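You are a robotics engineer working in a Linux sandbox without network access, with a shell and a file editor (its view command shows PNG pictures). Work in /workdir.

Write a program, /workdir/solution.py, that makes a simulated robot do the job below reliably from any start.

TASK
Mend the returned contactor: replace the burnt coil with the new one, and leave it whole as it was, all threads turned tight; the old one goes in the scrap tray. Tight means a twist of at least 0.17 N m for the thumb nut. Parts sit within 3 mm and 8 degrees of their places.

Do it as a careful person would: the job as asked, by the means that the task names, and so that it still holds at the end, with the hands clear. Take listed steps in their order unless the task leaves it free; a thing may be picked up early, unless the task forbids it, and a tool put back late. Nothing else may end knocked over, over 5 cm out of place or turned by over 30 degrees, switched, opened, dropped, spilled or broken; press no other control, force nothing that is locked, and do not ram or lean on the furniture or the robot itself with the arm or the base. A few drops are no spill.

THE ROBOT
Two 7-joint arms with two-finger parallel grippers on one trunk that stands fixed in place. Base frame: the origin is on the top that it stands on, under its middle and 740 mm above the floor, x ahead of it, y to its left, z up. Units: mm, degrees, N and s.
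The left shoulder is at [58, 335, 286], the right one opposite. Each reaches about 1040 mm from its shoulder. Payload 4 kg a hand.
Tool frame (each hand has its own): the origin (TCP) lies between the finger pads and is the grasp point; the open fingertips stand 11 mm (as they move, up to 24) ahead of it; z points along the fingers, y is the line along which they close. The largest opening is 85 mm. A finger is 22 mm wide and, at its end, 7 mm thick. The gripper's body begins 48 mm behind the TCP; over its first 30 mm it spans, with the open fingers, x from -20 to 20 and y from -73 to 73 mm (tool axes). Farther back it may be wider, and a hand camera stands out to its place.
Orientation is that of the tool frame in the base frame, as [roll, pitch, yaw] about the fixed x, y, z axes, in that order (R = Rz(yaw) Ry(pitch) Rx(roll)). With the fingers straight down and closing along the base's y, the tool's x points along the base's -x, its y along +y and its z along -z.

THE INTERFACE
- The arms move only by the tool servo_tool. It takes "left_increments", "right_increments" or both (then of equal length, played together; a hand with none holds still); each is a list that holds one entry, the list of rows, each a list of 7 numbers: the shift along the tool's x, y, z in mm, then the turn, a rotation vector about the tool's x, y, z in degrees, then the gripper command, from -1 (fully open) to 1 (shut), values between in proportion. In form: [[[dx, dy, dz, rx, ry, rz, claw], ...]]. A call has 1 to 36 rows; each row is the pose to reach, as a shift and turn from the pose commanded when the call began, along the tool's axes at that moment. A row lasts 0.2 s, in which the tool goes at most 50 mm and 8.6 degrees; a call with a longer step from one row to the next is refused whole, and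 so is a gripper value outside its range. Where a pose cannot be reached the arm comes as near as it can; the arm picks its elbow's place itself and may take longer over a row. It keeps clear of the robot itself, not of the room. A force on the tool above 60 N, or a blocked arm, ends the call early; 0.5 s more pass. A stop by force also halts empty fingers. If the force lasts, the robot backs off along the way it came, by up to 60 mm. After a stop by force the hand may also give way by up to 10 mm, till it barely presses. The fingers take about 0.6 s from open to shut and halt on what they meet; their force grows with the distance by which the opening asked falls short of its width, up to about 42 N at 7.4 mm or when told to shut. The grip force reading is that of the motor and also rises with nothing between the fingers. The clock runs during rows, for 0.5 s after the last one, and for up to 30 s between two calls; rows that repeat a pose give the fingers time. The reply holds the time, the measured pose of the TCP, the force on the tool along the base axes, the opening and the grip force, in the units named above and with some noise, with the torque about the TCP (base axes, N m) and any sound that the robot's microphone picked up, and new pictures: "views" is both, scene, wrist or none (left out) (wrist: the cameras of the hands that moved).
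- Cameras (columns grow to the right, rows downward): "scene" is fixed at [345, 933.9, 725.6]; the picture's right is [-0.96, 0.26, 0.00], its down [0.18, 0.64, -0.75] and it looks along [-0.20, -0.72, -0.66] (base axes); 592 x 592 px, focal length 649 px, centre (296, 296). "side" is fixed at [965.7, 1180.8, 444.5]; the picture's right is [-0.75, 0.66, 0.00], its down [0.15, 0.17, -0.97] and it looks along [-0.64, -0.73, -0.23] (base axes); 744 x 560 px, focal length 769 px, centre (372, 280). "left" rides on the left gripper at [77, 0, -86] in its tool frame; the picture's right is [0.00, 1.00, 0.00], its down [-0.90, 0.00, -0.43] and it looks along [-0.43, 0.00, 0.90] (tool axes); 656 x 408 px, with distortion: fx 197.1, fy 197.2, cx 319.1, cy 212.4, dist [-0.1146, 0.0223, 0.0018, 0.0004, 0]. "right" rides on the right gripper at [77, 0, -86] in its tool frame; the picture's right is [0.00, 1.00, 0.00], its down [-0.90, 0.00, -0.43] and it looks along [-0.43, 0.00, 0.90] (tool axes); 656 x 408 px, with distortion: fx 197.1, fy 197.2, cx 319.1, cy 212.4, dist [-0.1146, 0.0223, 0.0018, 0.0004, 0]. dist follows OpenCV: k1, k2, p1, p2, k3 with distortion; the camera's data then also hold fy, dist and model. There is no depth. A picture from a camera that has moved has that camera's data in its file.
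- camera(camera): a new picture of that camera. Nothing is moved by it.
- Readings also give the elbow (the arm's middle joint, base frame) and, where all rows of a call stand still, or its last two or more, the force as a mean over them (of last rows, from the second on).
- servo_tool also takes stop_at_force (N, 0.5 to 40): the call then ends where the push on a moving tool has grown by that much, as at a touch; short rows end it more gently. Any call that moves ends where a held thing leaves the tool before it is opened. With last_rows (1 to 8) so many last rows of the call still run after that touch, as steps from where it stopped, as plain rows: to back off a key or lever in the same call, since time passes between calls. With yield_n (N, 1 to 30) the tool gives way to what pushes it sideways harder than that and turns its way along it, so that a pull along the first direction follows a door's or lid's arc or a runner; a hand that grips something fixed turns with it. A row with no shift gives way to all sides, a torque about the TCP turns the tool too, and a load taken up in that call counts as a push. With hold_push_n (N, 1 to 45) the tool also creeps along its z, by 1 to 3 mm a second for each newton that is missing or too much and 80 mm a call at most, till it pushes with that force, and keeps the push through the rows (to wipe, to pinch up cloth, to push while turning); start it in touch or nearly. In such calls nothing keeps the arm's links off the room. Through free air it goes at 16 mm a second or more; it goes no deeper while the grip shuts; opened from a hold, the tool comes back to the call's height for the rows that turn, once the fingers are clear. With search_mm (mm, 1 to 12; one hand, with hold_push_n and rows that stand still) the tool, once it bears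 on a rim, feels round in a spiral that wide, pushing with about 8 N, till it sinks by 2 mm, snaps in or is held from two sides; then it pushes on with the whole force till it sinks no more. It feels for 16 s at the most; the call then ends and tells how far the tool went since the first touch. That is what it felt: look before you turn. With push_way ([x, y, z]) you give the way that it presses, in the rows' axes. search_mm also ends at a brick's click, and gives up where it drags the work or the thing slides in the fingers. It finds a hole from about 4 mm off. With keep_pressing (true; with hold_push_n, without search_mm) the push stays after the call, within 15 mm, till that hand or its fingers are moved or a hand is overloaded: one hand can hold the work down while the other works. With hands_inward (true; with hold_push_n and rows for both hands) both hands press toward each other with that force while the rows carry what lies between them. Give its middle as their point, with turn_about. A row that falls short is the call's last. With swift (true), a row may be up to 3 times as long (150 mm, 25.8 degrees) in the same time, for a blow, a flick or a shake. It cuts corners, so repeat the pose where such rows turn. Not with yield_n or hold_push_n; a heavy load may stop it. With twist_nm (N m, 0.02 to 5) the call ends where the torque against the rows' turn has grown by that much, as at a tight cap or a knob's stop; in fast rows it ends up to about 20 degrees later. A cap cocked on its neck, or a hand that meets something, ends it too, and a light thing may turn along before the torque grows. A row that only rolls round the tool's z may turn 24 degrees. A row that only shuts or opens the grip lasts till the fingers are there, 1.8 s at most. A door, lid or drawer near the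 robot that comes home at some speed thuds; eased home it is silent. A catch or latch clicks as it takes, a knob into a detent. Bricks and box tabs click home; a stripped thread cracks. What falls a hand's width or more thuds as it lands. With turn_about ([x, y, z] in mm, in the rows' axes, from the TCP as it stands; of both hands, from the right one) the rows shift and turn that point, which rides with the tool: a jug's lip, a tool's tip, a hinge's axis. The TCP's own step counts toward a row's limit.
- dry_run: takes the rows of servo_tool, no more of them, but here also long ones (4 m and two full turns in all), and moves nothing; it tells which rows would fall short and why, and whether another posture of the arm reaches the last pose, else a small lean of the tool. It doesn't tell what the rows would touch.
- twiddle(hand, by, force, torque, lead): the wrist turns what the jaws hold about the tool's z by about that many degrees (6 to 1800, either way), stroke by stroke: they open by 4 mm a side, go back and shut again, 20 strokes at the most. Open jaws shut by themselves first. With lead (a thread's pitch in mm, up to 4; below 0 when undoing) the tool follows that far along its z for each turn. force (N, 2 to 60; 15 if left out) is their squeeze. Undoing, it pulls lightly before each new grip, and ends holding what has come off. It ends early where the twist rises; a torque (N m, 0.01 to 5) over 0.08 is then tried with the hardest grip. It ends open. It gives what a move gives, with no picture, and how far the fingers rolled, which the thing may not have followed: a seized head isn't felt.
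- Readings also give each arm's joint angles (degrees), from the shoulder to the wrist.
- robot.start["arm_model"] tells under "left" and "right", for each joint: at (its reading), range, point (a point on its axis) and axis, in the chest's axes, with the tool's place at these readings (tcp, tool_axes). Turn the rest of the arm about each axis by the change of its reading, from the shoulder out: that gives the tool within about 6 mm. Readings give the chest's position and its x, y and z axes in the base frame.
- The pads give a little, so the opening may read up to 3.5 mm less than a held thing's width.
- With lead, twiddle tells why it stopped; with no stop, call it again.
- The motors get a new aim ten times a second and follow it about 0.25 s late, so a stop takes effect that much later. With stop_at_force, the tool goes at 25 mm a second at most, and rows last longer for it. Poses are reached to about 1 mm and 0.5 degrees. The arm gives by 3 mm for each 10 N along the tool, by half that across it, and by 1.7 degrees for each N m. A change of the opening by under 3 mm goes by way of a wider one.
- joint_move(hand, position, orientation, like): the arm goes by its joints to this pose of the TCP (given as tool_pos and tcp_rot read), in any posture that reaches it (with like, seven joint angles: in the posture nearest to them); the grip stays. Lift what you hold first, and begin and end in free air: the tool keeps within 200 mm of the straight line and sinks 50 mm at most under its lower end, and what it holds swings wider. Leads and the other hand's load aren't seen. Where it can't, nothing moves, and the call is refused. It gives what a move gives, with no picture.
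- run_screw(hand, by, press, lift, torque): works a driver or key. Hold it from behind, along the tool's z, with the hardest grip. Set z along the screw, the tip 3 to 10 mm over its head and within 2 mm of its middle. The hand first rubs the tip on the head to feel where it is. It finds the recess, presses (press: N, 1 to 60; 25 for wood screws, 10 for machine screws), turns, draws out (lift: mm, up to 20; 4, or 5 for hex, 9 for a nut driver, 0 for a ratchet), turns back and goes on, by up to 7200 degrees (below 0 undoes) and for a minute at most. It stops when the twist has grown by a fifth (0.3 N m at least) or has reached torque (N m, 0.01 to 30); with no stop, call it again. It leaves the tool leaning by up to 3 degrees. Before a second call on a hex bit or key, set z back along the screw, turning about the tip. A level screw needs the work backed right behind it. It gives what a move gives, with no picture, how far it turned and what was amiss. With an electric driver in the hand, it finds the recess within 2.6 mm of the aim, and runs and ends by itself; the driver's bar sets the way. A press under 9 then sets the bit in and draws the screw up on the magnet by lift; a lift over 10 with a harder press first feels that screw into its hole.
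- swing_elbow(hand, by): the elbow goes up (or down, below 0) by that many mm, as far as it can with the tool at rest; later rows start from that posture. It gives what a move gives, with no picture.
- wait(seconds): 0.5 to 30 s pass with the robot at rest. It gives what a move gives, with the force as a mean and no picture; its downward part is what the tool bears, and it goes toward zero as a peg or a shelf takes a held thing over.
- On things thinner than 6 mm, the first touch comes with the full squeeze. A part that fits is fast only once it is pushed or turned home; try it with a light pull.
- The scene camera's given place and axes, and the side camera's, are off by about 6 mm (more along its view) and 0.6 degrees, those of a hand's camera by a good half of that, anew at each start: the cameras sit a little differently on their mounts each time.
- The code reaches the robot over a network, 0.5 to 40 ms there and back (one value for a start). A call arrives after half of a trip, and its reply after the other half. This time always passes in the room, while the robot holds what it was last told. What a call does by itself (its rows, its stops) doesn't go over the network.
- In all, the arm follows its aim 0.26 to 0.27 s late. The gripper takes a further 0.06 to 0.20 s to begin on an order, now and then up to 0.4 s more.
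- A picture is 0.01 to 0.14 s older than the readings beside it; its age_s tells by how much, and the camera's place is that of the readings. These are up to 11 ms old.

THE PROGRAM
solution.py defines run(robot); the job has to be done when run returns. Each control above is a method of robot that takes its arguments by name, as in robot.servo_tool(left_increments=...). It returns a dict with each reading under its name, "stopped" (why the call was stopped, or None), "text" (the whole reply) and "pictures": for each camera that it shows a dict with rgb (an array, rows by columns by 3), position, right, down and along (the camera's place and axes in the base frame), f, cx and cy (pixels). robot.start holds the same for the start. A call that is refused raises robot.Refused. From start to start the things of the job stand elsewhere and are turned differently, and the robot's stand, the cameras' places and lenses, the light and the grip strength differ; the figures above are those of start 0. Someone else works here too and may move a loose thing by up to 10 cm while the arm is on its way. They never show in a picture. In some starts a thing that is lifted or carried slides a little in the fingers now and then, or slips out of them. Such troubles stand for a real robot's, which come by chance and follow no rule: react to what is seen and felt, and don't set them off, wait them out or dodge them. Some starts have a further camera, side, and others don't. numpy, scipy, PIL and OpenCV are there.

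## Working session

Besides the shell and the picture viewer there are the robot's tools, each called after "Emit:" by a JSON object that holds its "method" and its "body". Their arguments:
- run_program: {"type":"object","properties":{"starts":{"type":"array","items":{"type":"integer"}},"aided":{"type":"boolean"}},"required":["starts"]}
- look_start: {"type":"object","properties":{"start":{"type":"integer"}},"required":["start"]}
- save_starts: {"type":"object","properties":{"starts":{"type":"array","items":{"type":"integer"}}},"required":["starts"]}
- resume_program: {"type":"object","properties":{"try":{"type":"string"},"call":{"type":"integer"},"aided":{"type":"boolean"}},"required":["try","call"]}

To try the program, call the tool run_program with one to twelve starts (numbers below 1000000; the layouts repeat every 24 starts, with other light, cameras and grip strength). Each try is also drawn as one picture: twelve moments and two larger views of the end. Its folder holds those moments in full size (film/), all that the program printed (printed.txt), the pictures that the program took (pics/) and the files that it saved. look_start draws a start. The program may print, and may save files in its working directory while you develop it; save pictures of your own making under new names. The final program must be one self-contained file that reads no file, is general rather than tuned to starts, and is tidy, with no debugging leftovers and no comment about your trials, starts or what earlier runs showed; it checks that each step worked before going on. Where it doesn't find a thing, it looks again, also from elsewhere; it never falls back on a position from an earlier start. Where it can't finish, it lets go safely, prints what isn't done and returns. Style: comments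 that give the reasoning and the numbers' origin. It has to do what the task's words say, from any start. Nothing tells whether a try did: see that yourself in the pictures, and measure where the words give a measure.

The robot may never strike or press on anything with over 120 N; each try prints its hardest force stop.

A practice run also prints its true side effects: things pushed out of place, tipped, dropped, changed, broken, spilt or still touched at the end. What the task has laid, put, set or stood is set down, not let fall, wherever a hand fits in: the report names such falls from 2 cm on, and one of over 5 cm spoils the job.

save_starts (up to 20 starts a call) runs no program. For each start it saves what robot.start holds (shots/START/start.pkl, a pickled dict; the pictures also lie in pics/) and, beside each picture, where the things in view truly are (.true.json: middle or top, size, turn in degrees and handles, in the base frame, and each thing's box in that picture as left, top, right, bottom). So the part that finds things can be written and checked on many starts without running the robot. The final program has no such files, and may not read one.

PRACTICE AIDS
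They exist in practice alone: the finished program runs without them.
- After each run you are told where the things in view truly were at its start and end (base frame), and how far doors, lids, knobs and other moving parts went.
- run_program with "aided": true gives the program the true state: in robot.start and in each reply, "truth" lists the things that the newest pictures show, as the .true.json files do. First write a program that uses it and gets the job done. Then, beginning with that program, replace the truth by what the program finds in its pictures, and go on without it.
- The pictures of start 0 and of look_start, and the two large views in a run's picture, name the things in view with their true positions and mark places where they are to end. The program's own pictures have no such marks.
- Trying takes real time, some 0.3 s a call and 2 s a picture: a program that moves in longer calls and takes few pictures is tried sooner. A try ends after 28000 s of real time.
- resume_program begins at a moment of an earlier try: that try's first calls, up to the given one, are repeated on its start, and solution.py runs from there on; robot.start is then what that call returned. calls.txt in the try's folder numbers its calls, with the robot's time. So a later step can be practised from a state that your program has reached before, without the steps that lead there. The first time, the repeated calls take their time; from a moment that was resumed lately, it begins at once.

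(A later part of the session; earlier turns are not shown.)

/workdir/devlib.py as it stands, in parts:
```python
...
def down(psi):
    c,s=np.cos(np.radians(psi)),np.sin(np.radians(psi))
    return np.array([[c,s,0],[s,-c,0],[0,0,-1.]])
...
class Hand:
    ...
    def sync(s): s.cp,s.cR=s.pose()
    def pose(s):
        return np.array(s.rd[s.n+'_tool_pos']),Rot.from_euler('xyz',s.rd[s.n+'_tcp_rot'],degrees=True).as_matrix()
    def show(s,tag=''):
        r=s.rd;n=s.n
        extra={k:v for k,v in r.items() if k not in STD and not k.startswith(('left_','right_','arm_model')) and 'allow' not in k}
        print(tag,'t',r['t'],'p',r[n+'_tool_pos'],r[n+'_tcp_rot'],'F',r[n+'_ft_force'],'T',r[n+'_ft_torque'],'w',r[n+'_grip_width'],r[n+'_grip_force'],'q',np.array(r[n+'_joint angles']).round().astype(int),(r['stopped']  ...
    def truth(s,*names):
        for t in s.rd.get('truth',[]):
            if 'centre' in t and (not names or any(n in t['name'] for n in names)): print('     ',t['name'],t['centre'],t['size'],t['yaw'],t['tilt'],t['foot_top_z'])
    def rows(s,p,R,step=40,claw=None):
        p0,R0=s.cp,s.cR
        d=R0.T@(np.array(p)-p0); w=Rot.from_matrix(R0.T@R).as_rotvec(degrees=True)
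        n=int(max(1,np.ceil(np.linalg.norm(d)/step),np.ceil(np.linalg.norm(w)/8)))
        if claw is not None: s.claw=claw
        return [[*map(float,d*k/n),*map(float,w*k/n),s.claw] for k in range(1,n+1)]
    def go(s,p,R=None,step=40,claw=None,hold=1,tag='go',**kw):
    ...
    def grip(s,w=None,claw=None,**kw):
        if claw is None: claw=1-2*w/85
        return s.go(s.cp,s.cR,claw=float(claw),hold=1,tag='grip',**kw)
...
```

View /workdir/pics/m.png

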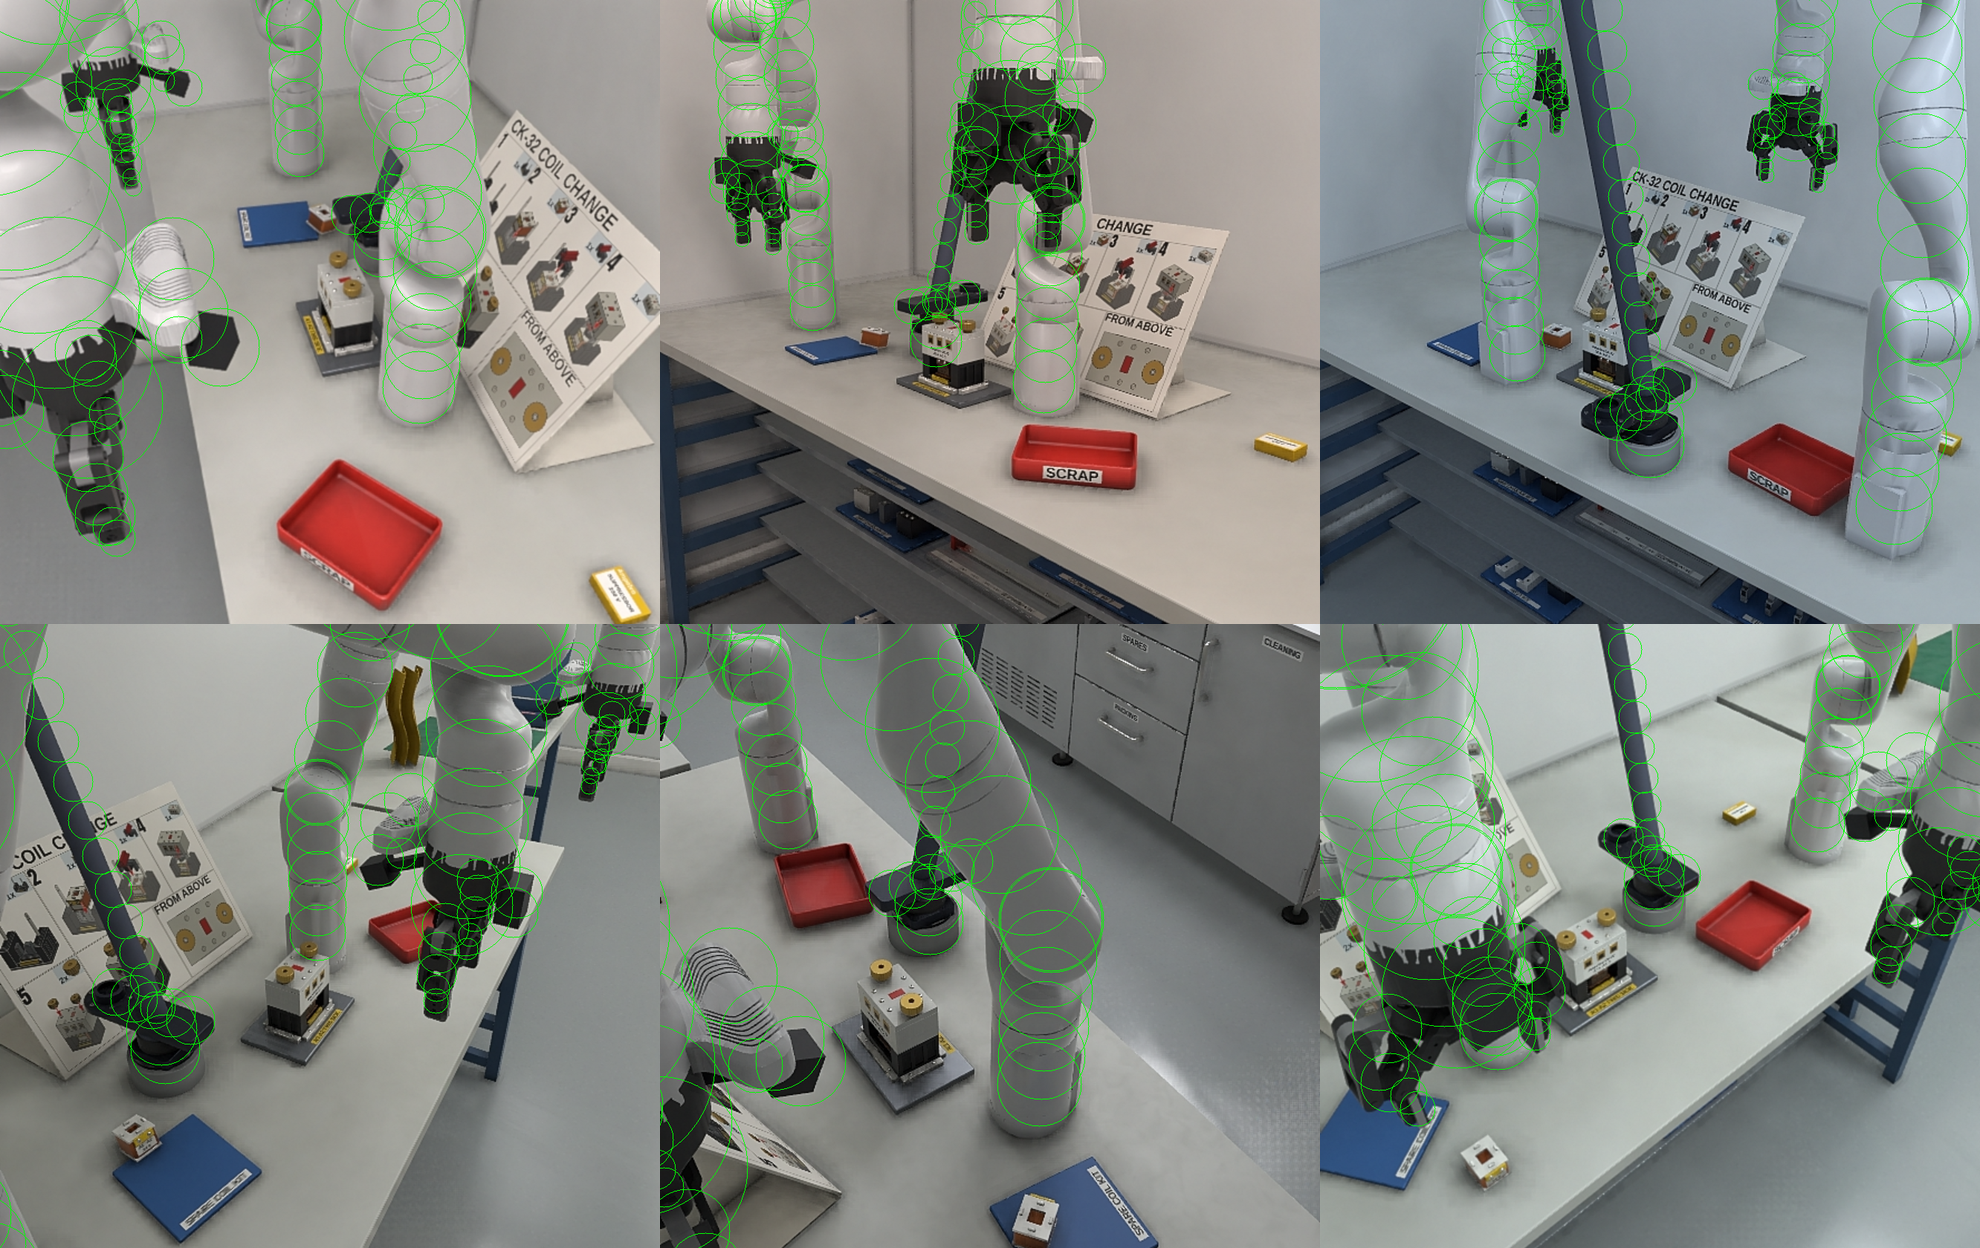

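```bash
cd /workdir; cat > solution.py <<'E'
import sys,time; sys.path.insert(0,'/workdir')
from devlib import *
def run(robot):
    t0=time.time()
    H=Hand(robot,'right',robot.start)
    H.show=lambda tag='':None
    def rep(tag):
        p,R=H.pose(); np.set_printoptions(precision=2)
        print(tag,'t',H.rd['t'],'cmd',H.cp,'err',p-H.cp,Rot.from_matrix(R@H.cR.T).as_rotvec(degrees=True),np.array(H.rd['right_joint angles']),'%.1f'%(time.time()-t0))
    c=np.array([150,150,0.])
    H.go(H.cp+[0,0,80]); H.go(c+[0,0,300],down(0) if 0 else down(100)); rep('far')
    for i in range(2):
        H.rd=robot.wait(seconds=2); rep('wait')
    for k in range(2):
        H.go(c+[0,0,300])
        for z in (260,240,230,225,222,220,219,218): H.go(c+[0,0,z],step=10); rep('down')
    for d in ([.3,0,0],[.3,0,0],[.3,0,0],[-.3,0,0],[-.3,0,0],[0,.3,0],[0,.3,0],[0,-.3,0],[0,-.3,0],[0,-1,0],[0,1,0],[1,0,0],[-1,0,0]):
        H.go(H.cp+d,hold=0); rep('small')
    for d in ([1,0,0],[-1,0,0],[0,1,0],[0,-1,0]):
        H.go(H.cp+d,step=0.2,hold=3); rep('slow')
    p=H.cp.copy();R=H.cR
    H.rd=robot.swing_elbow(hand='right',by=-30); rep('swing'); print(H.rd['right_elbow'])
    H.rd=robot.swing_elbow(hand='right',by=100); rep('swing'); print(H.rd['right_elbow'], H.rd['text'][-200:])
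    q=np.array(H.rd['right_joint angles']); 
    for dq in ([0,0,0,0,0,0,0],[15,0,-30,0,10,0,0],[0,0,0,0,0,0,0]):
        H.rd=robot.joint_move(hand='right',position=p.tolist(),orientation=Rot.from_matrix(R).as_euler('xyz',degrees=True).tolist(),like=(q+dq).tolist()); rep('jm'); print(H.rd['text'][-150:].replace('\n',' | '))
    for psi in (180,260,340,420):
        try:
            print(robot.dry_run(right_increments=[H.rows(p,down(psi))])['text']); H.go(p,down(psi)); rep('turn')
        except SystemExit: break
E
```

```text
(no output)
```

Emit:
{"method": "run_program", "body": {"starts": [0]}}

```text
start 0: the program ran to its end; ended at 63 s after 52 calls; force stops 0; side effects: none; picture: runs/010_start0/film.png
truly, at the start (base frame, mm): new coil middle [68.0, -102.0, 22.0], turned 25.0 degrees; contact head middle [110.0, 175.0, 79.0], turned 90.0 degrees; thumb nut middle [110.0, 141.0, 110.0], turned 90.0 degrees; thumb nut middle [110.0, 209.0, 110.0], turned 90.0 degrees; burnt coil middle [112.0, 175.0, 42.0], turned 90.0 degrees; scrap tray top [191.0, 510.0, 4.0], turned 127.0 degrees; magnet housing middle [110.0, 175.0, 62.0], turned 90.0 degrees; spare coil kit board middle [145.0, -133.0, 4.0], turned 85.0 degrees; repair jig middle [110.0, 175.0, 9.0], turned 90.0 degrees; scrap tray middle [191.0, 510.0, 15.0], turned 127.0 degrees
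truly, at the end (base frame, mm): new coil middle [68.0, -102.0, 22.0], turned 25.0 degrees; contact head middle [110.0, 175.0, 79.0], turned 90.0 degrees; thumb nut middle [110.0, 141.0, 110.0], turned 90.0 degrees; thumb nut middle [110.0, 209.0, 110.0], turned 90.0 degrees; burnt coil middle [112.0, 175.0, 42.0], turned 90.0 degrees; scrap tray top [191.0, 510.0, 4.0], turned 127.0 degrees; magnet housing middle [110.0, 175.0, 62.0], turned 90.0 degrees; repair jig middle [110.0, 175.0, 9.0], turned 90.0 degrees; coil change leaflet middle [-119.0, 270.0, 133.0], turned 89.0 degrees; spare coil kit board middle [145.0, -133.0, 4.0], turned 85.0 degrees; scrap tray middle [191.0, 510.0, 15.0], turned 127.0 degrees
.9
slow t 44.7 cmd [150.3 151.  218. ] err [0.2 0.2 0.5] [ 0.15 -0.28  0.1 ] [85.4 28.5  9.4 85.6 -4.7 66.1 24.9] 43.3
slow t 46.8 cmd [150.3 150.  218. ] err [ 0.1  0.6 -0.3] [ 0.15 -0.28  0.1 ] [85.4 28.5  9.4 85.8 -4.7 65.9 24.9] 44.8
swing t 49.0 cmd [150.3 150.  218. ] err [-0.2  0.6  0.1] [ 0.03 -0.2  -0.  ] [110.1  35.   51.5  86.7 -28.1  71.9  45.1] 47.9
[-15.5, -96.3, 628.3]
swing t 50.9 cmd [150.3 150.  218. ] err [ 0.   0.4 -0.1] [ 0.02 -0.1   0.  ] [90.9 29.  18.2 85.9 -9.3 66.6 28.8] 49.3
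[61.4, -126.2, 654.3] ]
right_elbow: [61.4, -126.2, 654.3]
right hand out of reach, approached as far as the arm can: row 1
chest position: [0.1, -0.2, 286.0]
chest axes: [[1.0, 0.0, 0.0], [0.0, 1.0, 0.0], [0.0, 0.0, 1.0]]
jm t 51.7 cmd [150.3 150.  218. ] err [ 0.1  0.2 -0.1] [ 0.03 -0.2  -0.  ] [89.3 28.8 15.6 85.9 -8.  66.4 27.6] 50.4
8.0, 66.4, 27.6] | right_elbow: [67.5, -123.2, 653.4] | chest position: [0.1, -0.2, 286.0] | chest axes: [[1.0, 0.0, 0.0], [0.0, 1.0, 0.0], [0.0, 0.0, 1.0]]
jm t 52.7 cmd [150.3 150.  218. ] err [ 0.   0.3 -0.1] [ 0.02 -0.1  -0.1 ] [85.7 28.6 10.  85.7 -5.1 66.1 25.1] 51.5
5.1, 66.1, 25.1] | right_elbow: [81.8, -131.3, 656.3] | chest position: [0.1, -0.2, 286.0] | chest axes: [[1.0, 0.0, 0.0], [0.0, 1.0, 0.0], [0.0, 0.0, 1.0]]
jm t 53.7 cmd [150.3 150.  218. ] err [-0.2  0.2 -0.3] [-0.08 -0.12  0.  ] [88.  28.7 13.6 85.8 -7.  66.3 26.7] 53.5
7.0, 66.3, 26.7] | right_elbow: [73.3, -125.5, 652.3] | chest position: [0.1, -0.2, 286.0] | chest axes: [[1.0, 0.0, 0.0], [0.0, 1.0, 0.0], [0.0, 0.0, 1.0]]
every row is in reach
turn t 56.5 cmd [150.3 150.  218. ] err [-0.1  0.   0.2] [ 0.1 -0.  -0.1] [76.2 28.7 -4.7 85.4  2.5 65.9 98.6] 56.7
every row is in reach
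turn t 59.5 cmd [150.3 150.  218. ] err [-0.2  0.3 -0.2] [-0.06  0.21 -0.1 ] [ 64.6  30.8 -23.2  84.7  12.5  67.1 170.2] 59.3
right hand would fall short: row 8, 9, 10, 11 (row 8: joint 6, 7 at its end (1 is at the shoulder); short by 1.0 mm and 6.0 degrees; another posture of the arm reaches the last pose)
turn t 61.9 cmd [150.3 150.  218. ] err [-0.7 -0.6 -0.2] [  0.34   0.14 -28.1 ] [  46.8   78.3 -117.    84.6   79.9  117.2  175.2] 62.4
right hand would fall short: row 1, 2, 3, 4, 5, 6, 7, 8, 9, 10, 11 (row 1: joint 6, 7 at its end (1 is at the shoulder); short by 1.0 mm and 7.0 degrees; another posture of the arm reaches the last pose)
turn t 62.7 cmd [150.3 150.  218. ] err [-1.4 -1.5 -0.9] [   0.21    0.26 -107.6 ] [  46.8   78.3 -116.9   84.8   79.7  117.2  175.5] 63.4
```

```bash
cd /workdir; cat runs/010_start0/printed.txt | cut -c1-220 | sed 's/  */ /g'
```

```text
far t 4.1 cmd [150. 150. 300.] err [-0.5 0.9 0.6] [ 0.15 -0.28 -0. ] [85.3 25.1 9.4 75.4 -3.8 79.6 23.9] 4.5
wait t 6.7 cmd [150. 150. 300.] err [-0.2 0.8 0.7] [ 0.15 -0.28 0.1 ] [85.2 25.1 9.4 75.4 -3.8 79.6 24. ] 6.3
wait t 9.2 cmd [150. 150. 300.] err [-0.3 0.8 0.7] [ 0.15 -0.28 0.1 ] [85.2 25.1 9.4 75.4 -3.8 79.6 24. ] 8.9
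down t 11.7 cmd [150. 150. 260.] err [-0.6 0.5 0.3] [ 0.13 -0.18 0.1 ] [86.1 26.5 10.6 81. -4.7 72.8 24.8] 10.7
down t 12.9 cmd [150. 150. 240.] err [-0.5 -0.2 0. ] [ 0.13 -0.18 0.1 ] [86. 27.3 10.2 83.5 -4.8 69.5 24.9] 12.4
down t 13.8 cmd [150. 150. 230.] err [-0.5 0. -0.1] [ 0.13 -0.18 0.1 ] [85.8 27.8 10. 84.6 -4.8 67.8 24.9] 13.1
down t 14.8 cmd [150. 150. 225.] err [-0.4 0.2 -0.2] [ 0.13 -0.18 0.1 ] [85.8 28.1 9.9 85.1 -4.8 67. 24.9] 13.7
down t 15.7 cmd [150. 150. 222.] err [-0.4 0.6 -0.1] [ 0.13 -0.18 0.1 ] [85.7 28.2 9.9 85.4 -4.9 66.6 25. ] 14.3
down t 16.7 cmd [150. 150. 220.] err [-0.3 0.3 -0.1] [ 0.13 -0.18 0.1 ] [85.7 28.4 9.8 85.6 -4.9 66.3 25. ] 15.2
down t 17.6 cmd [150. 150. 219.] err [-0.3 0.3 -0.1] [ 0.13 -0.18 0.1 ] [85.7 28.4 9.8 85.8 -4.9 66.1 25. ] 16.1
down t 18.6 cmd [150. 150. 218.] err [-0.3 0.5 -0.3] [ 0.13 -0.18 0.1 ] [85.7 28.5 9.8 85.9 -4.9 65.9 25. ] 17.3
down t 21.5 cmd [150. 150. 260.] err [ 0. -0.4 0.1] [ 0.13 -0.18 0.1 ] [85.9 26.3 10.3 81.2 -4.6 72.8 24.8] 19.0
down t 22.7 cmd [150. 150. 240.] err [ 0. -0.3 0. ] [ 0.13 -0.18 0.1 ] [85.7 27.2 9.9 83.5 -4.6 69.5 24.8] 19.7
down t 23.6 cmd [150. 150. 230.] err [ 0. -0.4 0. ] [ 0.13 -0.18 0.1 ] [85.6 27.7 9.7 84.7 -4.7 67.8 24.9] 21.0
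down t 24.6 cmd [150. 150. 225.] err [ 0. -0.1 -0.3] [ 0.13 -0.18 0.1 ] [85.6 28. 9.7 85.2 -4.7 67. 24.9] 21.7
down t 25.5 cmd [150. 150. 222.] err [0. 0. 0.3] [ 0.13 -0.18 0.1 ] [85.5 28.2 9.6 85.5 -4.7 66.6 24.9] 22.3
down t 26.5 cmd [150. 150. 220.] err [ 0.1 -0.2 0. ] [ 0.13 -0.18 0.1 ] [85.5 28.3 9.6 85.7 -4.7 66.2 24.9] 23.2
down t 27.4 cmd [150. 150. 219.] err [-0.1 -0.2 0. ] [ 0.13 -0.18 0.1 ] [85.5 28.3 9.5 85.8 -4.7 66. 24.9] 23.9
down t 28.4 cmd [150. 150. 218.] err [ 0. -0.1 -0.1] [ 0.13 -0.18 0.1 ] [85.5 28.4 9.5 86. -4.7 65.9 24.9] 24.7
small t 29.1 cmd [150.3 150. 218. ] err [-0.3 0. 0. ] [ 0.15 -0.28 0.1 ] [85.5 28.4 9.5 86. -4.7 65.9 24.9] 26.1
small t 29.9 cmd [150.6 150. 218. ] err [ 0.5 -0.4 0. ] [ 0.15 -0.28 0.1 ] [85.4 28.4 9.5 86. -4.7 65.9 25. ] 27.2
small t 30.6 cmd [150.9 150. 218. ] err [ 0.3 -0.5 0.1] [ 0.15 -0.28 0.1 ] [85.4 28.4 9.5 86. -4.7 65.9 25. ] 28.1
small t 31.4 cmd [150.6 150. 218. ] err [ 0.6 -0.5 0.1] [ 0.15 -0.28 0.1 ] [85.4 28.4 9.5 86. -4.7 65.9 25. ] 29.0
small t 32.2 cmd [150.3 150. 218. ] err [-0.4 -0.1 0. ] [ 0.15 -0.28 0.1 ] [85.5 28.4 9.5 86. -4.7 65.9 24.9] 29.8
small t 32.9 cmd [150.3 150.3 218. ] err [ 0.1 0.4 -0.1] [ 0.13 -0.18 0.1 ] [85.4 28.5 9.5 85.8 -4.7 65.9 24.9] 30.9
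small t 33.7 cmd [150.3 150.6 218. ] err [ 0.1 -0. 0. ] [ 0.15 -0.28 0.1 ] [85.4 28.5 9.5 85.8 -4.7 65.9 24.9] 31.6
small t 34.4 cmd [150.3 150.3 218. ] err [0.1 0.3 0. ] [ 0.15 -0.28 0.1 ] [85.4 28.5 9.5 85.8 -4.7 65.9 24.9] 34.3
small t 35.2 cmd [150.3 150. 218. ] err [ 0.1 0.6 -0.1] [ 0.15 -0.28 0.1 ] [85.4 28.5 9.5 85.8 -4.7 65.9 24.9] 35.1
small t 35.9 cmd [150.3 149. 218. ] err [-0.5 0.1 0.9] [ 0.15 -0.28 0.1 ] [85.5 28.2 9.5 86. -4.7 65.9 24.9] 35.8
small t 36.7 cmd [150.3 150. 218. ] err [-0.3 0.2 -0.6] [ 0.13 -0.18 0.1 ] [85.4 28.5 9.5 85.9 -4.7 65.9 24.9] 36.4
small t 37.5 cmd [151.3 150. 218. ] err [-0.1 0. 0.7] [ 0.15 -0.28 0.1 ] [85.3 28.4 9.5 85.8 -4.7 66. 25. ] 37.0
small t 38.2 cmd [150.3 150. 218. ] err [-0.1 0.4 0.7] [ 0.15 -0.28 0.1 ] [85.4 28.4 9.4 85.8 -4.7 66. 24.9] 37.5
slow t 40.4 cmd [151.3 150. 218. ] err [-0.1 -0.1 0.6] [ 0.15 -0.28 0.1 ] [85.3 28.4 9.4 85.8 -4.7 66. 25. ] 38.8
slow t 42.5 cmd [150.3 150. 218. ] err [0. 0.1 0.3] [ 0.15 -0.28 0.1 ] [85.4 28.4 9.4 85.8 -4.7 66. 24.9] 41.9
slow t 44.7 cmd [150.3 151. 218. ] err [0.2 0.2 0.5] [ 0.15 -0.28 0.1 ] [85.4 28.5 9.4 85.6 -4.7 66.1 24.9] 43.3
slow t 46.8 cmd [150.3 150. 218. ] err [ 0.1 0.6 -0.3] [ 0.15 -0.28 0.1 ] [85.4 28.5 9.4 85.8 -4.7 65.9 24.9] 44.8
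swing t 49.0 cmd [150.3 150. 218. ] err [-0.2 0.6 0.1] [ 0.03 -0.2 -0. ] [110.1 35. 51.5 86.7 -28.1 71.9 45.1] 47.9
[-15.5, -96.3, 628.3]
swing t 50.9 cmd [150.3 150. 218. ] err [ 0. 0.4 -0.1] [ 0.02 -0.1 0. ] [90.9 29. 18.2 85.9 -9.3 66.6 28.8] 49.3
[61.4, -126.2, 654.3] ]
right_elbow: [61.4, -126.2, 654.3]
right hand out of reach, approached as far as the arm can: row 1
chest position: [0.1, -0.2, 286.0]
chest axes: [[1.0, 0.0, 0.0], [0.0, 1.0, 0.0], [0.0, 0.0, 1.0]]
jm t 51.7 cmd [150.3 150. 218. ] err [ 0.1 0.2 -0.1] [ 0.03 -0.2 -0. ] [89.3 28.8 15.6 85.9 -8. 66.4 27.6] 50.4
8.0, 66.4, 27.6] | right_elbow: [67.5, -123.2, 653.4] | chest position: [0.1, -0.2, 286.0] | chest axes: [[1.0, 0.0, 0.0], [0.0, 1.0, 0.0], [0.0, 0.0, 1.0]]
jm t 52.7 cmd [150.3 150. 218. ] err [ 0. 0.3 -0.1] [ 0.02 -0.1 -0.1 ] [85.7 28.6 10. 85.7 -5.1 66.1 25.1] 51.5
5.1, 66.1, 25.1] | right_elbow: [81.8, -131.3, 656.3] | chest position: [0.1, -0.2, 286.0] | chest axes: [[1.0, 0.0, 0.0], [0.0, 1.0, 0.0], [0.0, 0.0, 1.0]]
jm t 53.7 cmd [150.3 150. 218. ] err [-0.2 0.2 -0.3] [-0.08 -0.12 0. ] [88. 28.7 13.6 85.8 -7. 66.3 26.7] 53.5
7.0, 66.3, 26.7] | right_elbow: [73.3, -125.5, 652.3] | chest position: [0.1, -0.2, 286.0] | chest axes: [[1.0, 0.0, 0.0], [0.0, 1.0, 0.0], [0.0, 0.0, 1.0]]
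every row is in reach
turn t 56.5 cmd [150.3 150. 218. ] err [-0.1 0. 0.2] [ 0.1 -0. -0.1] [76.2 28.7 -4.7 85.4 2.5 65.9 98.6] 56.7
every row is in reach
turn t 59.5 cmd [150.3 150. 218. ] err [-0.2 0.3 -0.2] [-0.06 0.21 -0.1 ] [ 64.6 30.8 -23.2 84.7 12.5 67.1 170.2] 59.3
right hand would fall short: row 8, 9, 10, 11 (row 8: joint 6, 7 at its end (1 is at the shoulder); short by 1.0 mm and 6.0 degrees; another posture of the arm reaches the last pose)
turn t 61.9 cmd [150.3 150. 218. ] err [-0.7 -0.6 -0.2] [ 0.34 0.14 -28.1 ] [ 46.8 78.3 -117. 84.6 79.9 117.2 175.2] 62.4
right hand would fall short: row 1, 2, 3, 4, 5, 6, 7, 8, 9, 10, 11 (row 1: joint 6, 7 at its end (1 is at the shoulder); short by 1.0 mm and 7.0 degrees; another posture of the arm reaches the last pose)
turn t 62.7 cmd [150.3 150. 218. ] err [-1.4 -1.5 -0.9] [ 0.21 0.26 -107.6 ] [ 46.8 78.3 -116.9 84.8 79.7 117.2 175.5] 63.4
```

```bash
cd /workdir; cat > solution.py <<'E'
import sys,time; sys.path.insert(0,'/workdir')
from devlib import *
import pickle
def run(robot):
    L=Hand(robot,'left',robot.start)
    shots=[]
    def shot(tag,cam='left'):
        r=robot.camera(camera=cam); L.rd['truth']=r['truth']
        shots.append(dict(tag=tag,pic=r['pictures'][cam],pose=L.pose(),w=L.rd['left_grip_width'],truth=r['truth']))
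        pickle.dump(shots,open('shots.pkl','wb'))
    C=np.array([364.3,378.2,0]);a=np.radians(-135);RC=np.array([[np.cos(a),-np.sin(a),0],[np.sin(a),np.cos(a),0],[0,0,1]])
    W=lambda x,y,z:C+RC@[x,y,z]
    cl=lambda w:1-2*w/85
    def touch(z,step=1.0,f=3):
        p=L.cp.copy();p[2]=z;R=L.cR
        L.go(p,step=step,stop_at_force=f,tag='touch')
        m=L.pose()[0]; L.cp=np.array([p[0],p[1],m[2]]) if L.rd['stopped'] else p; L.cR=R
    def rows(rs,**kw):
        L.rd=robot.servo_tool(left_increments=[rs],**kw); L.show('rows')
    def stroke(sign,back=True,w=18,**kw):
        g=cl(w);rs=[[0,0,0,0,0,0,g]]+[[0,0,sign*24*k/360,0,0,sign*24.*k,g] for k in range(1,10)]
        rs.append(rs[-1]);dz=sign*0.6
        if back:
            rs+=[[0,0,dz,0,0,sign*216.,cl(34)]]+[[0,0,dz,0,0,sign*24.*k,cl(34)] for k in range(8,-1,-1)]; L.claw=cl(34)
        else: L.claw=g; L.cR=L.cR@Rot.from_euler('z',sign*216,degrees=True).as_matrix()
        rows(rs,**kw); L.cp=L.cp-[0,0,dz]
    L.go(W(0,0,200),down(135));shot('whole')
    L.go(W(0,0,150),down(135));shot('whole')
    L.go(W(0,0,150),down(45));shot('whole')
    L.go(W(0,0,150),down(-45));shot('whole')
    park={1:W(-50,-125,0),-1:W(-110,-125,0)}
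    for s in (1,-1):
        L.go(W(34*s,0,160),down(-75),claw=cl(40)); L.go(W(34*s,0,127),step=12); shot('nut')
        if s==1:
            L.grip(claw=1); shot('nutheld')
            for k in range(1,9): L.go(L.cp,down(-75+2*k),hold=1,tag='loosen')
            L.grip(34); L.go(L.cp,down(-75))
        for k in range(10): stroke(-1)
        L.grip(18); L.go(L.cp+[0,0,.5],down(35)); L.go(L.cp+[0,0,6],step=.5,stop_at_force=3); shot('pull'); L.truth('nut')
        assert not L.rd['stopped']
        L.go(W(34*s,0,165),down(45)); L.grip(claw=1); shot('nutheld')
        L.go(park[s]+[0,0,165]); L.go(park[s]+[0,0,35]); touch(15); L.grip(45); shot('nutpark'); L.truth('nut'); park[s][2]=L.pose()[0][2]
        L.go(L.cp+[0,0,30]); shot('nutpark'); L.go(L.cp+[0,0,110])
    HP=W(-150,50,0);AP=W(-140,-45,0);BP=W(130,50,0)
    L.go(W(0,0,150),down(45),claw=-1);shot('nonuts');L.go(W(0,0,92),step=15);L.grip(claw=1);shot('headheld');hp=L.pose();print('HP',hp[0])
    L.go(W(0,0,165),step=6);shot('headheld');L.go(HP+[0,0,165]);L.go(HP+[0,0,44]);touch(25);L.grip(85);shot('headpark');L.truth('head');HP[2]=L.pose()[0][2]
    L.go(HP+[0,0,50]);shot('headpark');L.go(HP+[0,0,130])
    L.go(W(0,0,150),down(135),claw=cl(65));shot('arm');L.go(W(0,0,150),down(45));shot('arm');L.go(W(0,0,89),step=15);shot('arm');L.grip(claw=1);shot('armheld');L.truth('arma')
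    L.go(W(0,0,105),step=3);L.go(W(0,0,170),step=10);shot('armheld');shot('armheld','side');shot('armheld','scene');L.go(AP+[0,0,170]);L.go(AP+[0,0,48]);touch(30);L.grip(65);shot('armpark');L.truth('arma');AP[2]=L.pose()[0][2]
    L.go(AP+[0,0,40],step=10);shot('armpark');L.go(AP+[0,0,60],down(135));shot('armpark');L.go(AP+[0,0,130])
    L.go(W(0,0,140),down(135));shot('burnt');L.go(W(0,0,140),down(45));shot('burnt');L.go(W(0,-1.5,58),step=15);shot('burnt');L.grip(claw=1);shot('burntheld');L.truth('burnt')
    L.go(W(0,-1.5,95),step=3);L.go(W(0,0,160),step=10);shot('burntheld');L.go(BP+[0,0,160]);L.go(BP+[0,0,42]);touch(20);L.grip(65);shot('burntpark');L.truth('burnt');L.go(BP+[0,0,80]);shot('burntpark');L.go(BP+[0,0,160])
    L.go(W(0,0,140),down(135));shot('empty');shot('empty','side');L.go(W(0,0,140),down(45));shot('empty');L.go(W(0,0,80),step=15);shot('empty');L.go(W(0,0,160))
    N=np.array([525,639,0.])
    L.go(N+[0,0,160],down(106))
    for psi in (196,106,16):
        L.go(N+[0,0,55],down(psi));shot('new')
    L.go(N+[0,0,55],down(106));L.go(N+[0,0,41],step=5);L.grip(claw=1);shot('newheld');L.truth('new')
    # coil yaw 106 -> -135 (=225): tool 106 -> 225 is beyond the wrist, so set down turned and take it the other way
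    L.go(N+[0,0,60],step=5);L.go(N+[0,0,60],down(136));touch(25);L.grip(65);L.go(L.cp+[0,0,50]);shot('new');L.truth('new')
    L.go(L.cp,down(46));L.go(L.cp,down(-44));shot('new');L.go(N+[0,0,41],step=10);L.grip(claw=1);shot('newheld');L.truth('new')
    L.go(N+[0,0,160]);L.go(W(0,-1.5,160),down(45));shot('newheld');L.truth('new');L.go(W(0,-1.5,95),step=15);shot('newheld');touch(50,step=1.5,f=4);shot('newin');L.truth('new')
    if L.pose()[0][2]>61:
        L.go(L.cp,hold=2,hold_push_n=8,search_mm=4); print(L.rd['text'][-300:]); shot('newin');L.truth('new'); L.cR=down(45)
    L.grip(60);L.go(W(0,0,140),step=10);shot('newin');L.truth('new','hous');L.go(W(0,0,170))
    L.go(AP*[1,1,0]+[0,0,170],claw=cl(65));L.go(AP,step=20);L.grip(claw=1);shot('armheld');L.truth('arma');L.go(AP*[1,1,0]+[0,0,170],step=20)
    L.go(W(0,0,170));L.go(W(0,0,110),step=15);shot('armheld');L.truth('arma');touch(82,f=4);shot('armin');L.truth('arma')
    L.grip(60);L.go(W(0,0,150),step=10);shot('armin');L.truth('arma');L.go(W(0,0,170))
    L.go(HP*[1,1,0]+[0,0,170],claw=-1);L.go(HP,step=20);L.grip(claw=1);shot('headheld');L.go(HP*[1,1,0]+[0,0,165],step=20);L.go(W(0,0,165));shot('headheld');L.truth('head')
    touch(130,f=4);L.truth('head')
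    if L.pose()[0][2]>135:
        L.go(L.cp,hold=2,hold_push_n=8,search_mm=4); print(L.rd['text'][-300:]); L.cR=down(45)
    touch(110,step=2,f=6);touch(85,step=1,f=10);shot('headin');L.truth('head')
    L.grip(85);L.go(W(0,0,150),step=15);shot('headin');L.truth('head','arma')
    for s in (1,-1):
        L.go(W(0,0,165));L.go(park[s]*[1,1,0]+[0,0,165],claw=cl(45));L.go(park[s],step=20);L.grip(claw=1);shot('nutheld');L.go(park[s]*[1,1,0]+[0,0,165]);L.go(W(34*s,0,165),down(141));L.go(W(34*s,0,145),step=8);shot('nutheld');L.truth('nut')
        touch(125,step=.7,f=4);shot('nuton');L.truth('nut')
        if L.pose()[0][2]>137:
            L.go(L.cp,hold=2,hold_push_n=8,search_mm=4); print(L.rd['text'][-300:]); L.cR=down(141);shot('nuton');L.truth('nut')
        L.go(L.cp-[0,0,1])
        for k in range(9):
            stroke(1,twist_nm=.15)
            if k in(0,1,8): shot('nuton');L.truth('nut')
            if L.rd['stopped']: L.sync(); break
        else:
            L.grip(18)
            rows([[0,0,12*k/360,0,0,12.*k,L.claw] for k in range(1,19)],twist_nm=.08);L.sync()
            if not L.rd['stopped']:
                L.grip(34);L.go(L.cp,down(33));L.go(L.cp,down(141));L.grip(18)
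                rows([[0,0,12*k/360,0,0,12.*k,L.claw] for k in range(1,19)],twist_nm=.08);L.sync()
        shot('nuton');L.truth('nut')
        L.grip(claw=1)
        for k in range(25):
            L.go(L.cp,L.cR@Rot.from_euler('z',3,degrees=True).as_matrix(),hold=1,tag='tight')
            if abs(L.rd['left_ft_torque'][2])>.33: break
        L.grip(40);L.go(L.cp+[0,0,40]);shot('done');L.truth('nut')
E
```

```text
(no output)
```

Emit:
{"method": "run_program", "body": {"starts": [6], "aided": true}}

```text
start 6: the program crashed; ended at 373 s after 197 calls; force stops 0; side effects: none; picture: runs/011_start6/film.png
truly, at the start (base frame, mm): new coil middle [525.0, 639.0, 25.0], turned 106.0 degrees; contact head middle [364.0, 378.0, 79.0], turned -135.0 degrees; thumb nut middle [388.0, 402.0, 110.0], turned -135.0 degrees; thumb nut middle [340.0, 354.0, 110.0], turned -135.0 degrees; burnt coil middle [363.0, 379.0, 42.0], turned -135.0 degrees; scrap tray top [104.0, 146.0, 4.0], turned -148.0 degrees; magnet housing middle [364.0, 378.0, 62.0], turned -135.0 degrees; repair jig middle [364.0, 378.0, 9.0], turned -135.0 degrees; spare coil kit board middle [549.0, 608.0, 4.0], turned -168.0 degrees; coil change leaflet middle [612.0, 288.0, 133.0], turned -136.0 degrees; yellow box middle [138.0, -74.0, 8.0], turned -134.0 degrees; scrap tray middle [104.0, 146.0, 15.0], turned -148.0 degrees
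truly, at the end (base frame, mm): new coil middle [363.0, 380.0, 42.0], turned -135.0 degrees; sprung armature middle [364.0, 379.0, 70.0], turned -135.0 degrees; contact head middle [455.0, 490.0, 23.0], turned 158.0 degrees; thumb nut middle [353.0, 544.0, 9.0], turned -1.0 degrees; thumb nut middle [311.0, 502.0, 9.0], turned -6.0 degrees; burnt coil middle [308.0, 252.0, 17.0], turned -135.0 degrees; scrap tray top [104.0, 146.0, 4.0], turned -148.0 degrees; magnet housing middle [364.0, 379.0, 62.0], turned -135.0 degrees; repair jig middle [364.0, 378.0, 9.0], turned -135.0 degrees; coil change leaflet middle [612.0, 288.0, 133.0], turned -136.0 degrees; spare coil kit board middle [549.0, 608.0, 4.0], turned -168.0 degrees; scrap tray middle [104.0, 146.0, 15.0], turned -148.0 degrees; yellow box middle [138.0, -74.0, 8.0], turned -134.0 degrees
, -0.02, 0.01] w 45.6 34.4 q [-31  25 -28 129  22  31 -59] stopped in row 23 (left hand): the force on the tool changed by as muc 
      sprung armature [365.0, 379.0, 72.0] [52.0, 46.0, 42.0] -135.0 0 [51.0, 93.0]
grip t 360.2 p [364.4, 378.6, 89.7] [179.8, 0.2, 44.8] F [0.1, 1.4, 0.9] T [-0.01, 0.0, -0.02] w 60.1 0.0 q [-31  25 -28 129  22  31 -58]  
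go t 362.4 p [363.8, 377.8, 149.8] [179.8, 0.2, 44.8] F [0.0, 0.3, -0.6] T [-0.03, 0.02, -0.03] w 60.1 0.0 q [-37  17 -33 124  13  43 -50]  
      sprung armature [365.0, 379.0, 70.0] [52.0, 46.0, 42.0] -135.0 0 [49.0, 91.0]
go t 363.4 p [363.5, 377.9, 170.3] [179.8, 0.2, 44.8] F [-0.2, 0.0, -0.1] T [-0.02, -0.02, 0.03] w 60.1 0.0 q [-38  14 -34 122  11  47 -47]  
go t 364.9 p [506.0, 448.6, 169.8] [-179.8, -0.1, 44.8] F [0.6, -0.1, 0.1] T [0.0, 0.0, -0.02] w 84.8 0.1 q [-34  32 -29  95  18  58 -46]  
go t 367.1 p [505.6, 448.2, 36.1] [-179.8, -0.1, 44.8] F [-0.1, 0.6, 0.2] T [0.0, -0.02, 0.0] w 84.8 0.1 q [-30  44 -23 102  26  39 -53]  
grip t 369.0 p [505.5, 448.3, 36.3] [-179.9, -0.2, 44.8] F [0.0, 0.2, -0.3] T [-0.05, -0.01, 0.02] w 55.8 34.7 q [-30  44 -23 102  26  38 -53]  
go t 371.2 p [504.7, 449.4, 165.2] [-179.9, -0.2, 44.8] F [0.3, 0.2, -1.3] T [0.01, 0.0, -0.01] w 55.8 34.8 q [-35  32 -30  95  19  57 -47]  
go t 373.3 p [363.1, 376.7, 167.9] [179.9, 0.2, 44.8] F [0.7, 0.5, 0.0] T [0.0, -0.01, 0.02] w 0.0 24.4 q [-38  14 -34 122  11  46 -48] stopped in row 5 (left hand): the held thing left the tool; the comman 
      contact head [455.0, 490.0, 23.0] [88.0, 56.0, 46.0] 158.0 180 [0.0, 46.0]
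Traceback (most recent call last):
  File "solution.py", line 70, in run
    touch(130,f=4);L.truth('head')
    ~~~~~^^^^^^^^^
  File "solution.py", line 16, in touch
    L.go(p,step=step,stop_at_force=f,tag='touch')
    ~~~~^^^^^^^^^^^^^^^^^^^^^^^^^^^^^^^^^^^^^^^^^
  File "/workdir/devlib.py", line 30, in go
    s.rd=s.r.servo_tool(**{s.n+'_increments':[rows+[rows[-1]]*hold]},**kw)
         ~~~~~~~~~~~~~~^^^^^^^^^^^^^^^^^^^^^^^^^^^^^^^^^^^^^^^^^^^^^^^^^^^
Refused: the rows must be a list of 1 to 36 entries
```

```bash
cd /workdir; sed 's/q \[[^]]*\]//; s/stopped in row/STOP/; s/(left hand).*//' runs/011_start6/printed.txt | grep -v '^go\|^rows' | cut -c1-140 | sed 's/\[[0-9.]*, [0-9.]*, [0-9.]*\] \(-\?[0-9.]* [0-9]* \[\)/\1/' | head -75; grep '^rows' runs/011_start6/printed.txt | head -3 | cut -c1-120
```

```text
grip t 14.0 p [340.2, 353.8, 127.0] [-179.9, -0.3, -75.0] F [1.6, 0.2, 1.1] T [0.0, -0.01, 0.01] w 23.8 34.6   
loosen t 15.0 p [340.2, 353.9, 127.0] [-179.9, -0.3, -72.9] F [0.5, -0.3, 0.1] T [-0.03, 0.05, 0.02] w 23.5 35.0   
loosen t 15.9 p [340.2, 354.0, 127.0] [180.0, -0.3, -71.1] F [-0.1, 0.6, -0.2] T [0.01, 0.02, 0.0] w 23.5 34.8   
loosen t 16.9 p [340.3, 353.8, 127.0] [-180.0, -0.3, -69.2] F [-0.4, -0.6, 0.3] T [-0.01, 0.0, -0.05] w 23.2 35.1   
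loosen t 17.9 p [340.3, 353.8, 127.0] [-180.0, -0.3, -67.1] F [-0.2, 0.4, -0.1] T [-0.01, 0.03, -0.03] w 23.2 34.7   
loosen t 19.6 p [340.3, 353.8, 127.0] [180.0, -0.3, -64.9] F [-0.3, 0.1, 0.4] T [-0.01, 0.01, -0.01] w 23.2 35.0   
loosen t 20.6 p [339.7, 353.9, 127.1] [-179.9, 0.0, -63.0] F [0.3, 0.7, -3.6] T [-0.04, 0.0, 0.0] w 23.2 34.3   
loosen t 21.5 p [339.9, 353.7, 127.1] [-179.9, 0.0, -61.1] F [0.0, -0.8, -1.4] T [0.01, -0.01, -0.07] w 23.2 35.2   
loosen t 22.5 p [339.9, 353.7, 127.1] [-179.9, 0.0, -59.1] F [0.5, 0.2, -1.2] T [0.03, 0.01, -0.04] w 23.2 34.7   
grip t 24.6 p [339.7, 353.7, 126.8] [-179.9, 0.0, -59.1] F [0.3, -0.1, -0.1] T [0.02, 0.01, -0.01] w 34.0 0.0   
grip t 94.8 p [340.3, 354.2, 133.3] [-179.8, 0.0, -75.2] F [-1.2, -0.4, -0.2] T [-0.03, -0.03, 0.0] w 24.8 34.4   
      thumb nut [388.0, 402.0, 110.0] -135.0 0 [102.0, 119.0]
      thumb nut [340.0, 354.0, 123.0] -16.0 0 [114.0, 132.0]
grip t 103.7 p [340.4, 354.5, 165.3] [-179.9, 0.2, 44.8] F [-0.1, 0.8, 1.1] T [-0.01, -0.01, -0.01] w 24.8 34.3   
touch t 110.1 p [311.2, 502.0, 25.0] [-179.9, 0.0, 45.2] F [0.8, -0.7, 0.7] T [0.0, 0.04, 0.01] w 24.8 34.2  STOP 13 
grip t 111.2 p [311.2, 502.0, 25.0] [-179.9, 0.0, 45.2] F [-0.8, -0.1, 0.1] T [-0.02, -0.01, -0.02] w 45.6 0.1   
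      thumb nut [388.0, 402.0, 110.0] -135.0 0 [102.0, 119.0]
      thumb nut [311.0, 502.0, 9.0] -6.0 0 [0.0, 17.0]
grip t 188.3 p [388.0, 401.4, 133.1] [-179.9, 0.2, -74.9] F [0.5, -0.9, 0.4] T [0.0, -0.01, 0.01] w 24.6 33.7   
      thumb nut [388.0, 402.0, 122.0] -11.0 1 [114.0, 131.0]
      thumb nut [311.0, 502.0, 9.0] -6.0 0 [0.0, 17.0]
grip t 197.2 p [388.4, 401.7, 164.8] [179.8, 0.0, 44.8] F [-0.9, -0.4, -0.5] T [0.04, 0.03, -0.01] w 24.6 33.7   
touch t 203.6 p [353.7, 544.7, 25.3] [179.8, 0.0, 44.8] F [0.1, 0.1, 0.8] T [-0.01, 0.04, -0.03] w 24.6 33.9  STOP 13 
grip t 204.7 p [353.7, 544.7, 25.2] [179.8, 0.0, 44.8] F [0.2, -0.3, -0.3] T [0.02, 0.01, 0.01] w 45.6 0.1   
      thumb nut [353.0, 544.0, 9.0] -1.0 0 [0.0, 17.0]
      thumb nut [311.0, 502.0, 9.0] -6.0 0 [0.0, 17.0]
grip t 212.4 p [363.3, 377.6, 92.1] [-179.9, 0.0, 44.9] F [1.6, 0.3, -0.4] T [0.0, 0.04, 0.01] w 56.1 34.8   
HP [363.3 377.6  92.1]
touch t 221.7 p [505.8, 449.0, 36.3] [-179.9, 0.0, 44.9] F [-0.5, -0.2, 0.1] T [0.06, 0.01, 0.01] w 56.1 35.3  STOP 11 
grip t 223.0 p [505.9, 449.0, 36.2] [-179.9, 0.0, 44.9] F [-0.5, 0.1, -0.1] T [-0.04, -0.01, 0.0] w 85.3 0.0   
      contact head [507.0, 450.0, 23.0] -135.0 0 [0.0, 46.0]
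grip t 235.6 p [363.5, 376.9, 89.0] [-179.7, -0.1, 44.9] F [-0.5, -1.3, -0.1] T [0.04, 0.0, -0.03] w 45.8 35.1   
      sprung armature [365.0, 378.0, 70.0] -135.0 0 [49.0, 91.0]
touch t 245.8 p [431.2, 509.0, 40.0] [-180.0, 0.0, 44.9] F [0.2, 0.2, 1.2] T [0.03, -0.01, 0.02] w 45.8 34.5  STOP 11 
grip t 247.2 p [431.2, 509.0, 39.9] [-180.0, 0.0, 44.9] F [-0.3, -0.5, -0.5] T [-0.02, -0.02, -0.01] w 64.6 0.0   
      sprung armature [433.0, 510.0, 21.0] -135.0 0 [0.0, 42.0]
grip t 262.0 p [362.8, 379.2, 58.8] [-179.9, 0.0, 45.1] F [0.3, 0.1, -0.4] T [-0.01, 0.02, 0.02] w 45.0 35.2   
      burnt coil [364.0, 380.0, 42.0] -135.0 1 [25.0, 58.0]
touch t 273.2 p [307.2, 251.2, 33.7] [-179.9, 0.0, 45.1] F [-0.6, -0.3, 0.6] T [-0.01, 0.0, 0.02] w 45.0 34.1  STOP 11 
grip t 274.6 p [307.2, 251.2, 33.7] [-179.9, 0.0, 45.1] F [-0.6, 0.3, -0.9] T [-0.02, -0.04, -0.02] w 65.1 0.1   
      burnt coil [308.0, 252.0, 17.0] -135.0 0 [0.0, 33.0]
grip t 304.8 p [524.7, 639.2, 40.2] [179.9, 0.0, 105.9] F [-0.7, 0.6, 0.6] T [-0.01, 0.02, -0.03] w 44.7 34.6   
      new coil [525.0, 639.0, 25.0] 106.0 0 [8.0, 41.0]
touch t 313.2 p [525.9, 639.2, 40.5] [-179.9, -0.2, 135.9] F [0.9, -0.7, 0.7] T [-0.01, -0.01, 0.01] w 44.7 34.8  STOP 24 
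grip t 314.4 p [525.9, 639.2, 40.4] [-179.9, -0.2, 135.9] F [0.0, 0.5, 0.6] T [-0.05, 0.01, 0.0] w 65.1 0.0   
      new coil [526.0, 639.0, 25.0] 136.0 0 [8.0, 41.0]
grip t 325.7 p [524.4, 638.8, 41.2] [-179.8, 0.0, -43.8] F [-0.4, -0.6, 3.0] T [-0.03, 0.03, 0.0] w 44.9 34.9   
      new coil [525.0, 638.0, 25.0] 137.0 0 [8.0, 41.0]
      new coil [365.0, 382.0, 142.0] -135.0 0 [125.0, 159.0]
touch t 338.0 p [363.0, 380.0, 58.1] [179.8, 0.0, 44.8] F [-0.1, -0.1, 0.0] T [0.0, 0.02, -0.03] w 44.9 34.9  STOP 26 
      new coil [363.0, 381.0, 42.0] -135.0 0 [25.0, 58.0]
grip t 339.2 p [363.0, 380.1, 58.1] [179.8, 0.0, 44.8] F [-0.3, -0.1, -0.3] T [-0.03, -0.03, -0.03] w 60.1 0.0   
      new coil [363.0, 381.0, 42.0] -135.0 0 [25.0, 58.0]
      magnet housing [364.0, 379.0, 62.0] -135.0 0 [10.0, 114.0]
grip t 348.4 p [431.4, 508.5, 38.4] [179.8, 0.0, 44.8] F [-0.7, -0.1, 0.4] T [0.02, 0.05, 0.0] w 45.6 34.3   
      sprung armature [433.0, 510.0, 21.0] -135.0 0 [0.0, 42.0]
      sprung armature [366.0, 379.0, 92.0] -135.0 0 [71.0, 113.0]
touch t 359.0 p [363.5, 377.5, 89.8] [179.8, 0.2, 44.8] F [-0.5, -0.4, -1.4] T [0.02, -0.02, 0.01] w 45.6 34.4  STOP 23 
      sprung armature [365.0, 379.0, 72.0] -135.0 0 [51.0, 93.0]
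grip t 360.2 p [364.4, 378.6, 89.7] [179.8, 0.2, 44.8] F [0.1, 1.4, 0.9] T [-0.01, 0.0, -0.02] w 60.1 0.0   
      sprung armature [365.0, 379.0, 70.0] -135.0 0 [49.0, 91.0]
grip t 369.0 p [505.5, 448.3, 36.3] [-179.9, -0.2, 44.8] F [0.0, 0.2, -0.3] T [-0.05, -0.01, 0.02] w 55.8 34.7   
      contact head [455.0, 490.0, 23.0] 158.0 180 [0.0, 46.0]
Traceback (most recent call last):
  File "solution.py", line 70, in run
    touch(130,f=4);L.truth('head')
    ~~~~~^^^^^^^^^
  File "solution.py", line 16, in touch
    L.go(p,step=step,stop_at_force=f,tag='touch')
    ~~~~^^^^^^^^^^^^^^^^^^^^^^^^^^^^^^^^^^^^^^^^^
  File "/workdir/devlib.py", line 30, in go
rows t 32.9 p [341.3, 354.9, 127.4] [-179.8, 0.0, -75.2] F [-1.1, 0.3, -0.1] T [-0.01, -0.04, -0.03] w 34.6 0.1 q [-51  
rows t 39.7 p [340.1, 355.1, 128.6] [-180.0, 0.0, -75.2] F [1.3, 0.1, -0.6] T [-0.02, 0.0, -0.01] w 34.6 0.0 q [-51  24 
rows t 46.5 p [340.2, 354.4, 129.3] [-179.6, 0.1, -75.4] F [-0.9, 0.0, 0.1] T [-0.01, -0.02, -0.02] w 34.6 0.1 q [-51  2
```

View /workdir/runs/011_start6/film.png

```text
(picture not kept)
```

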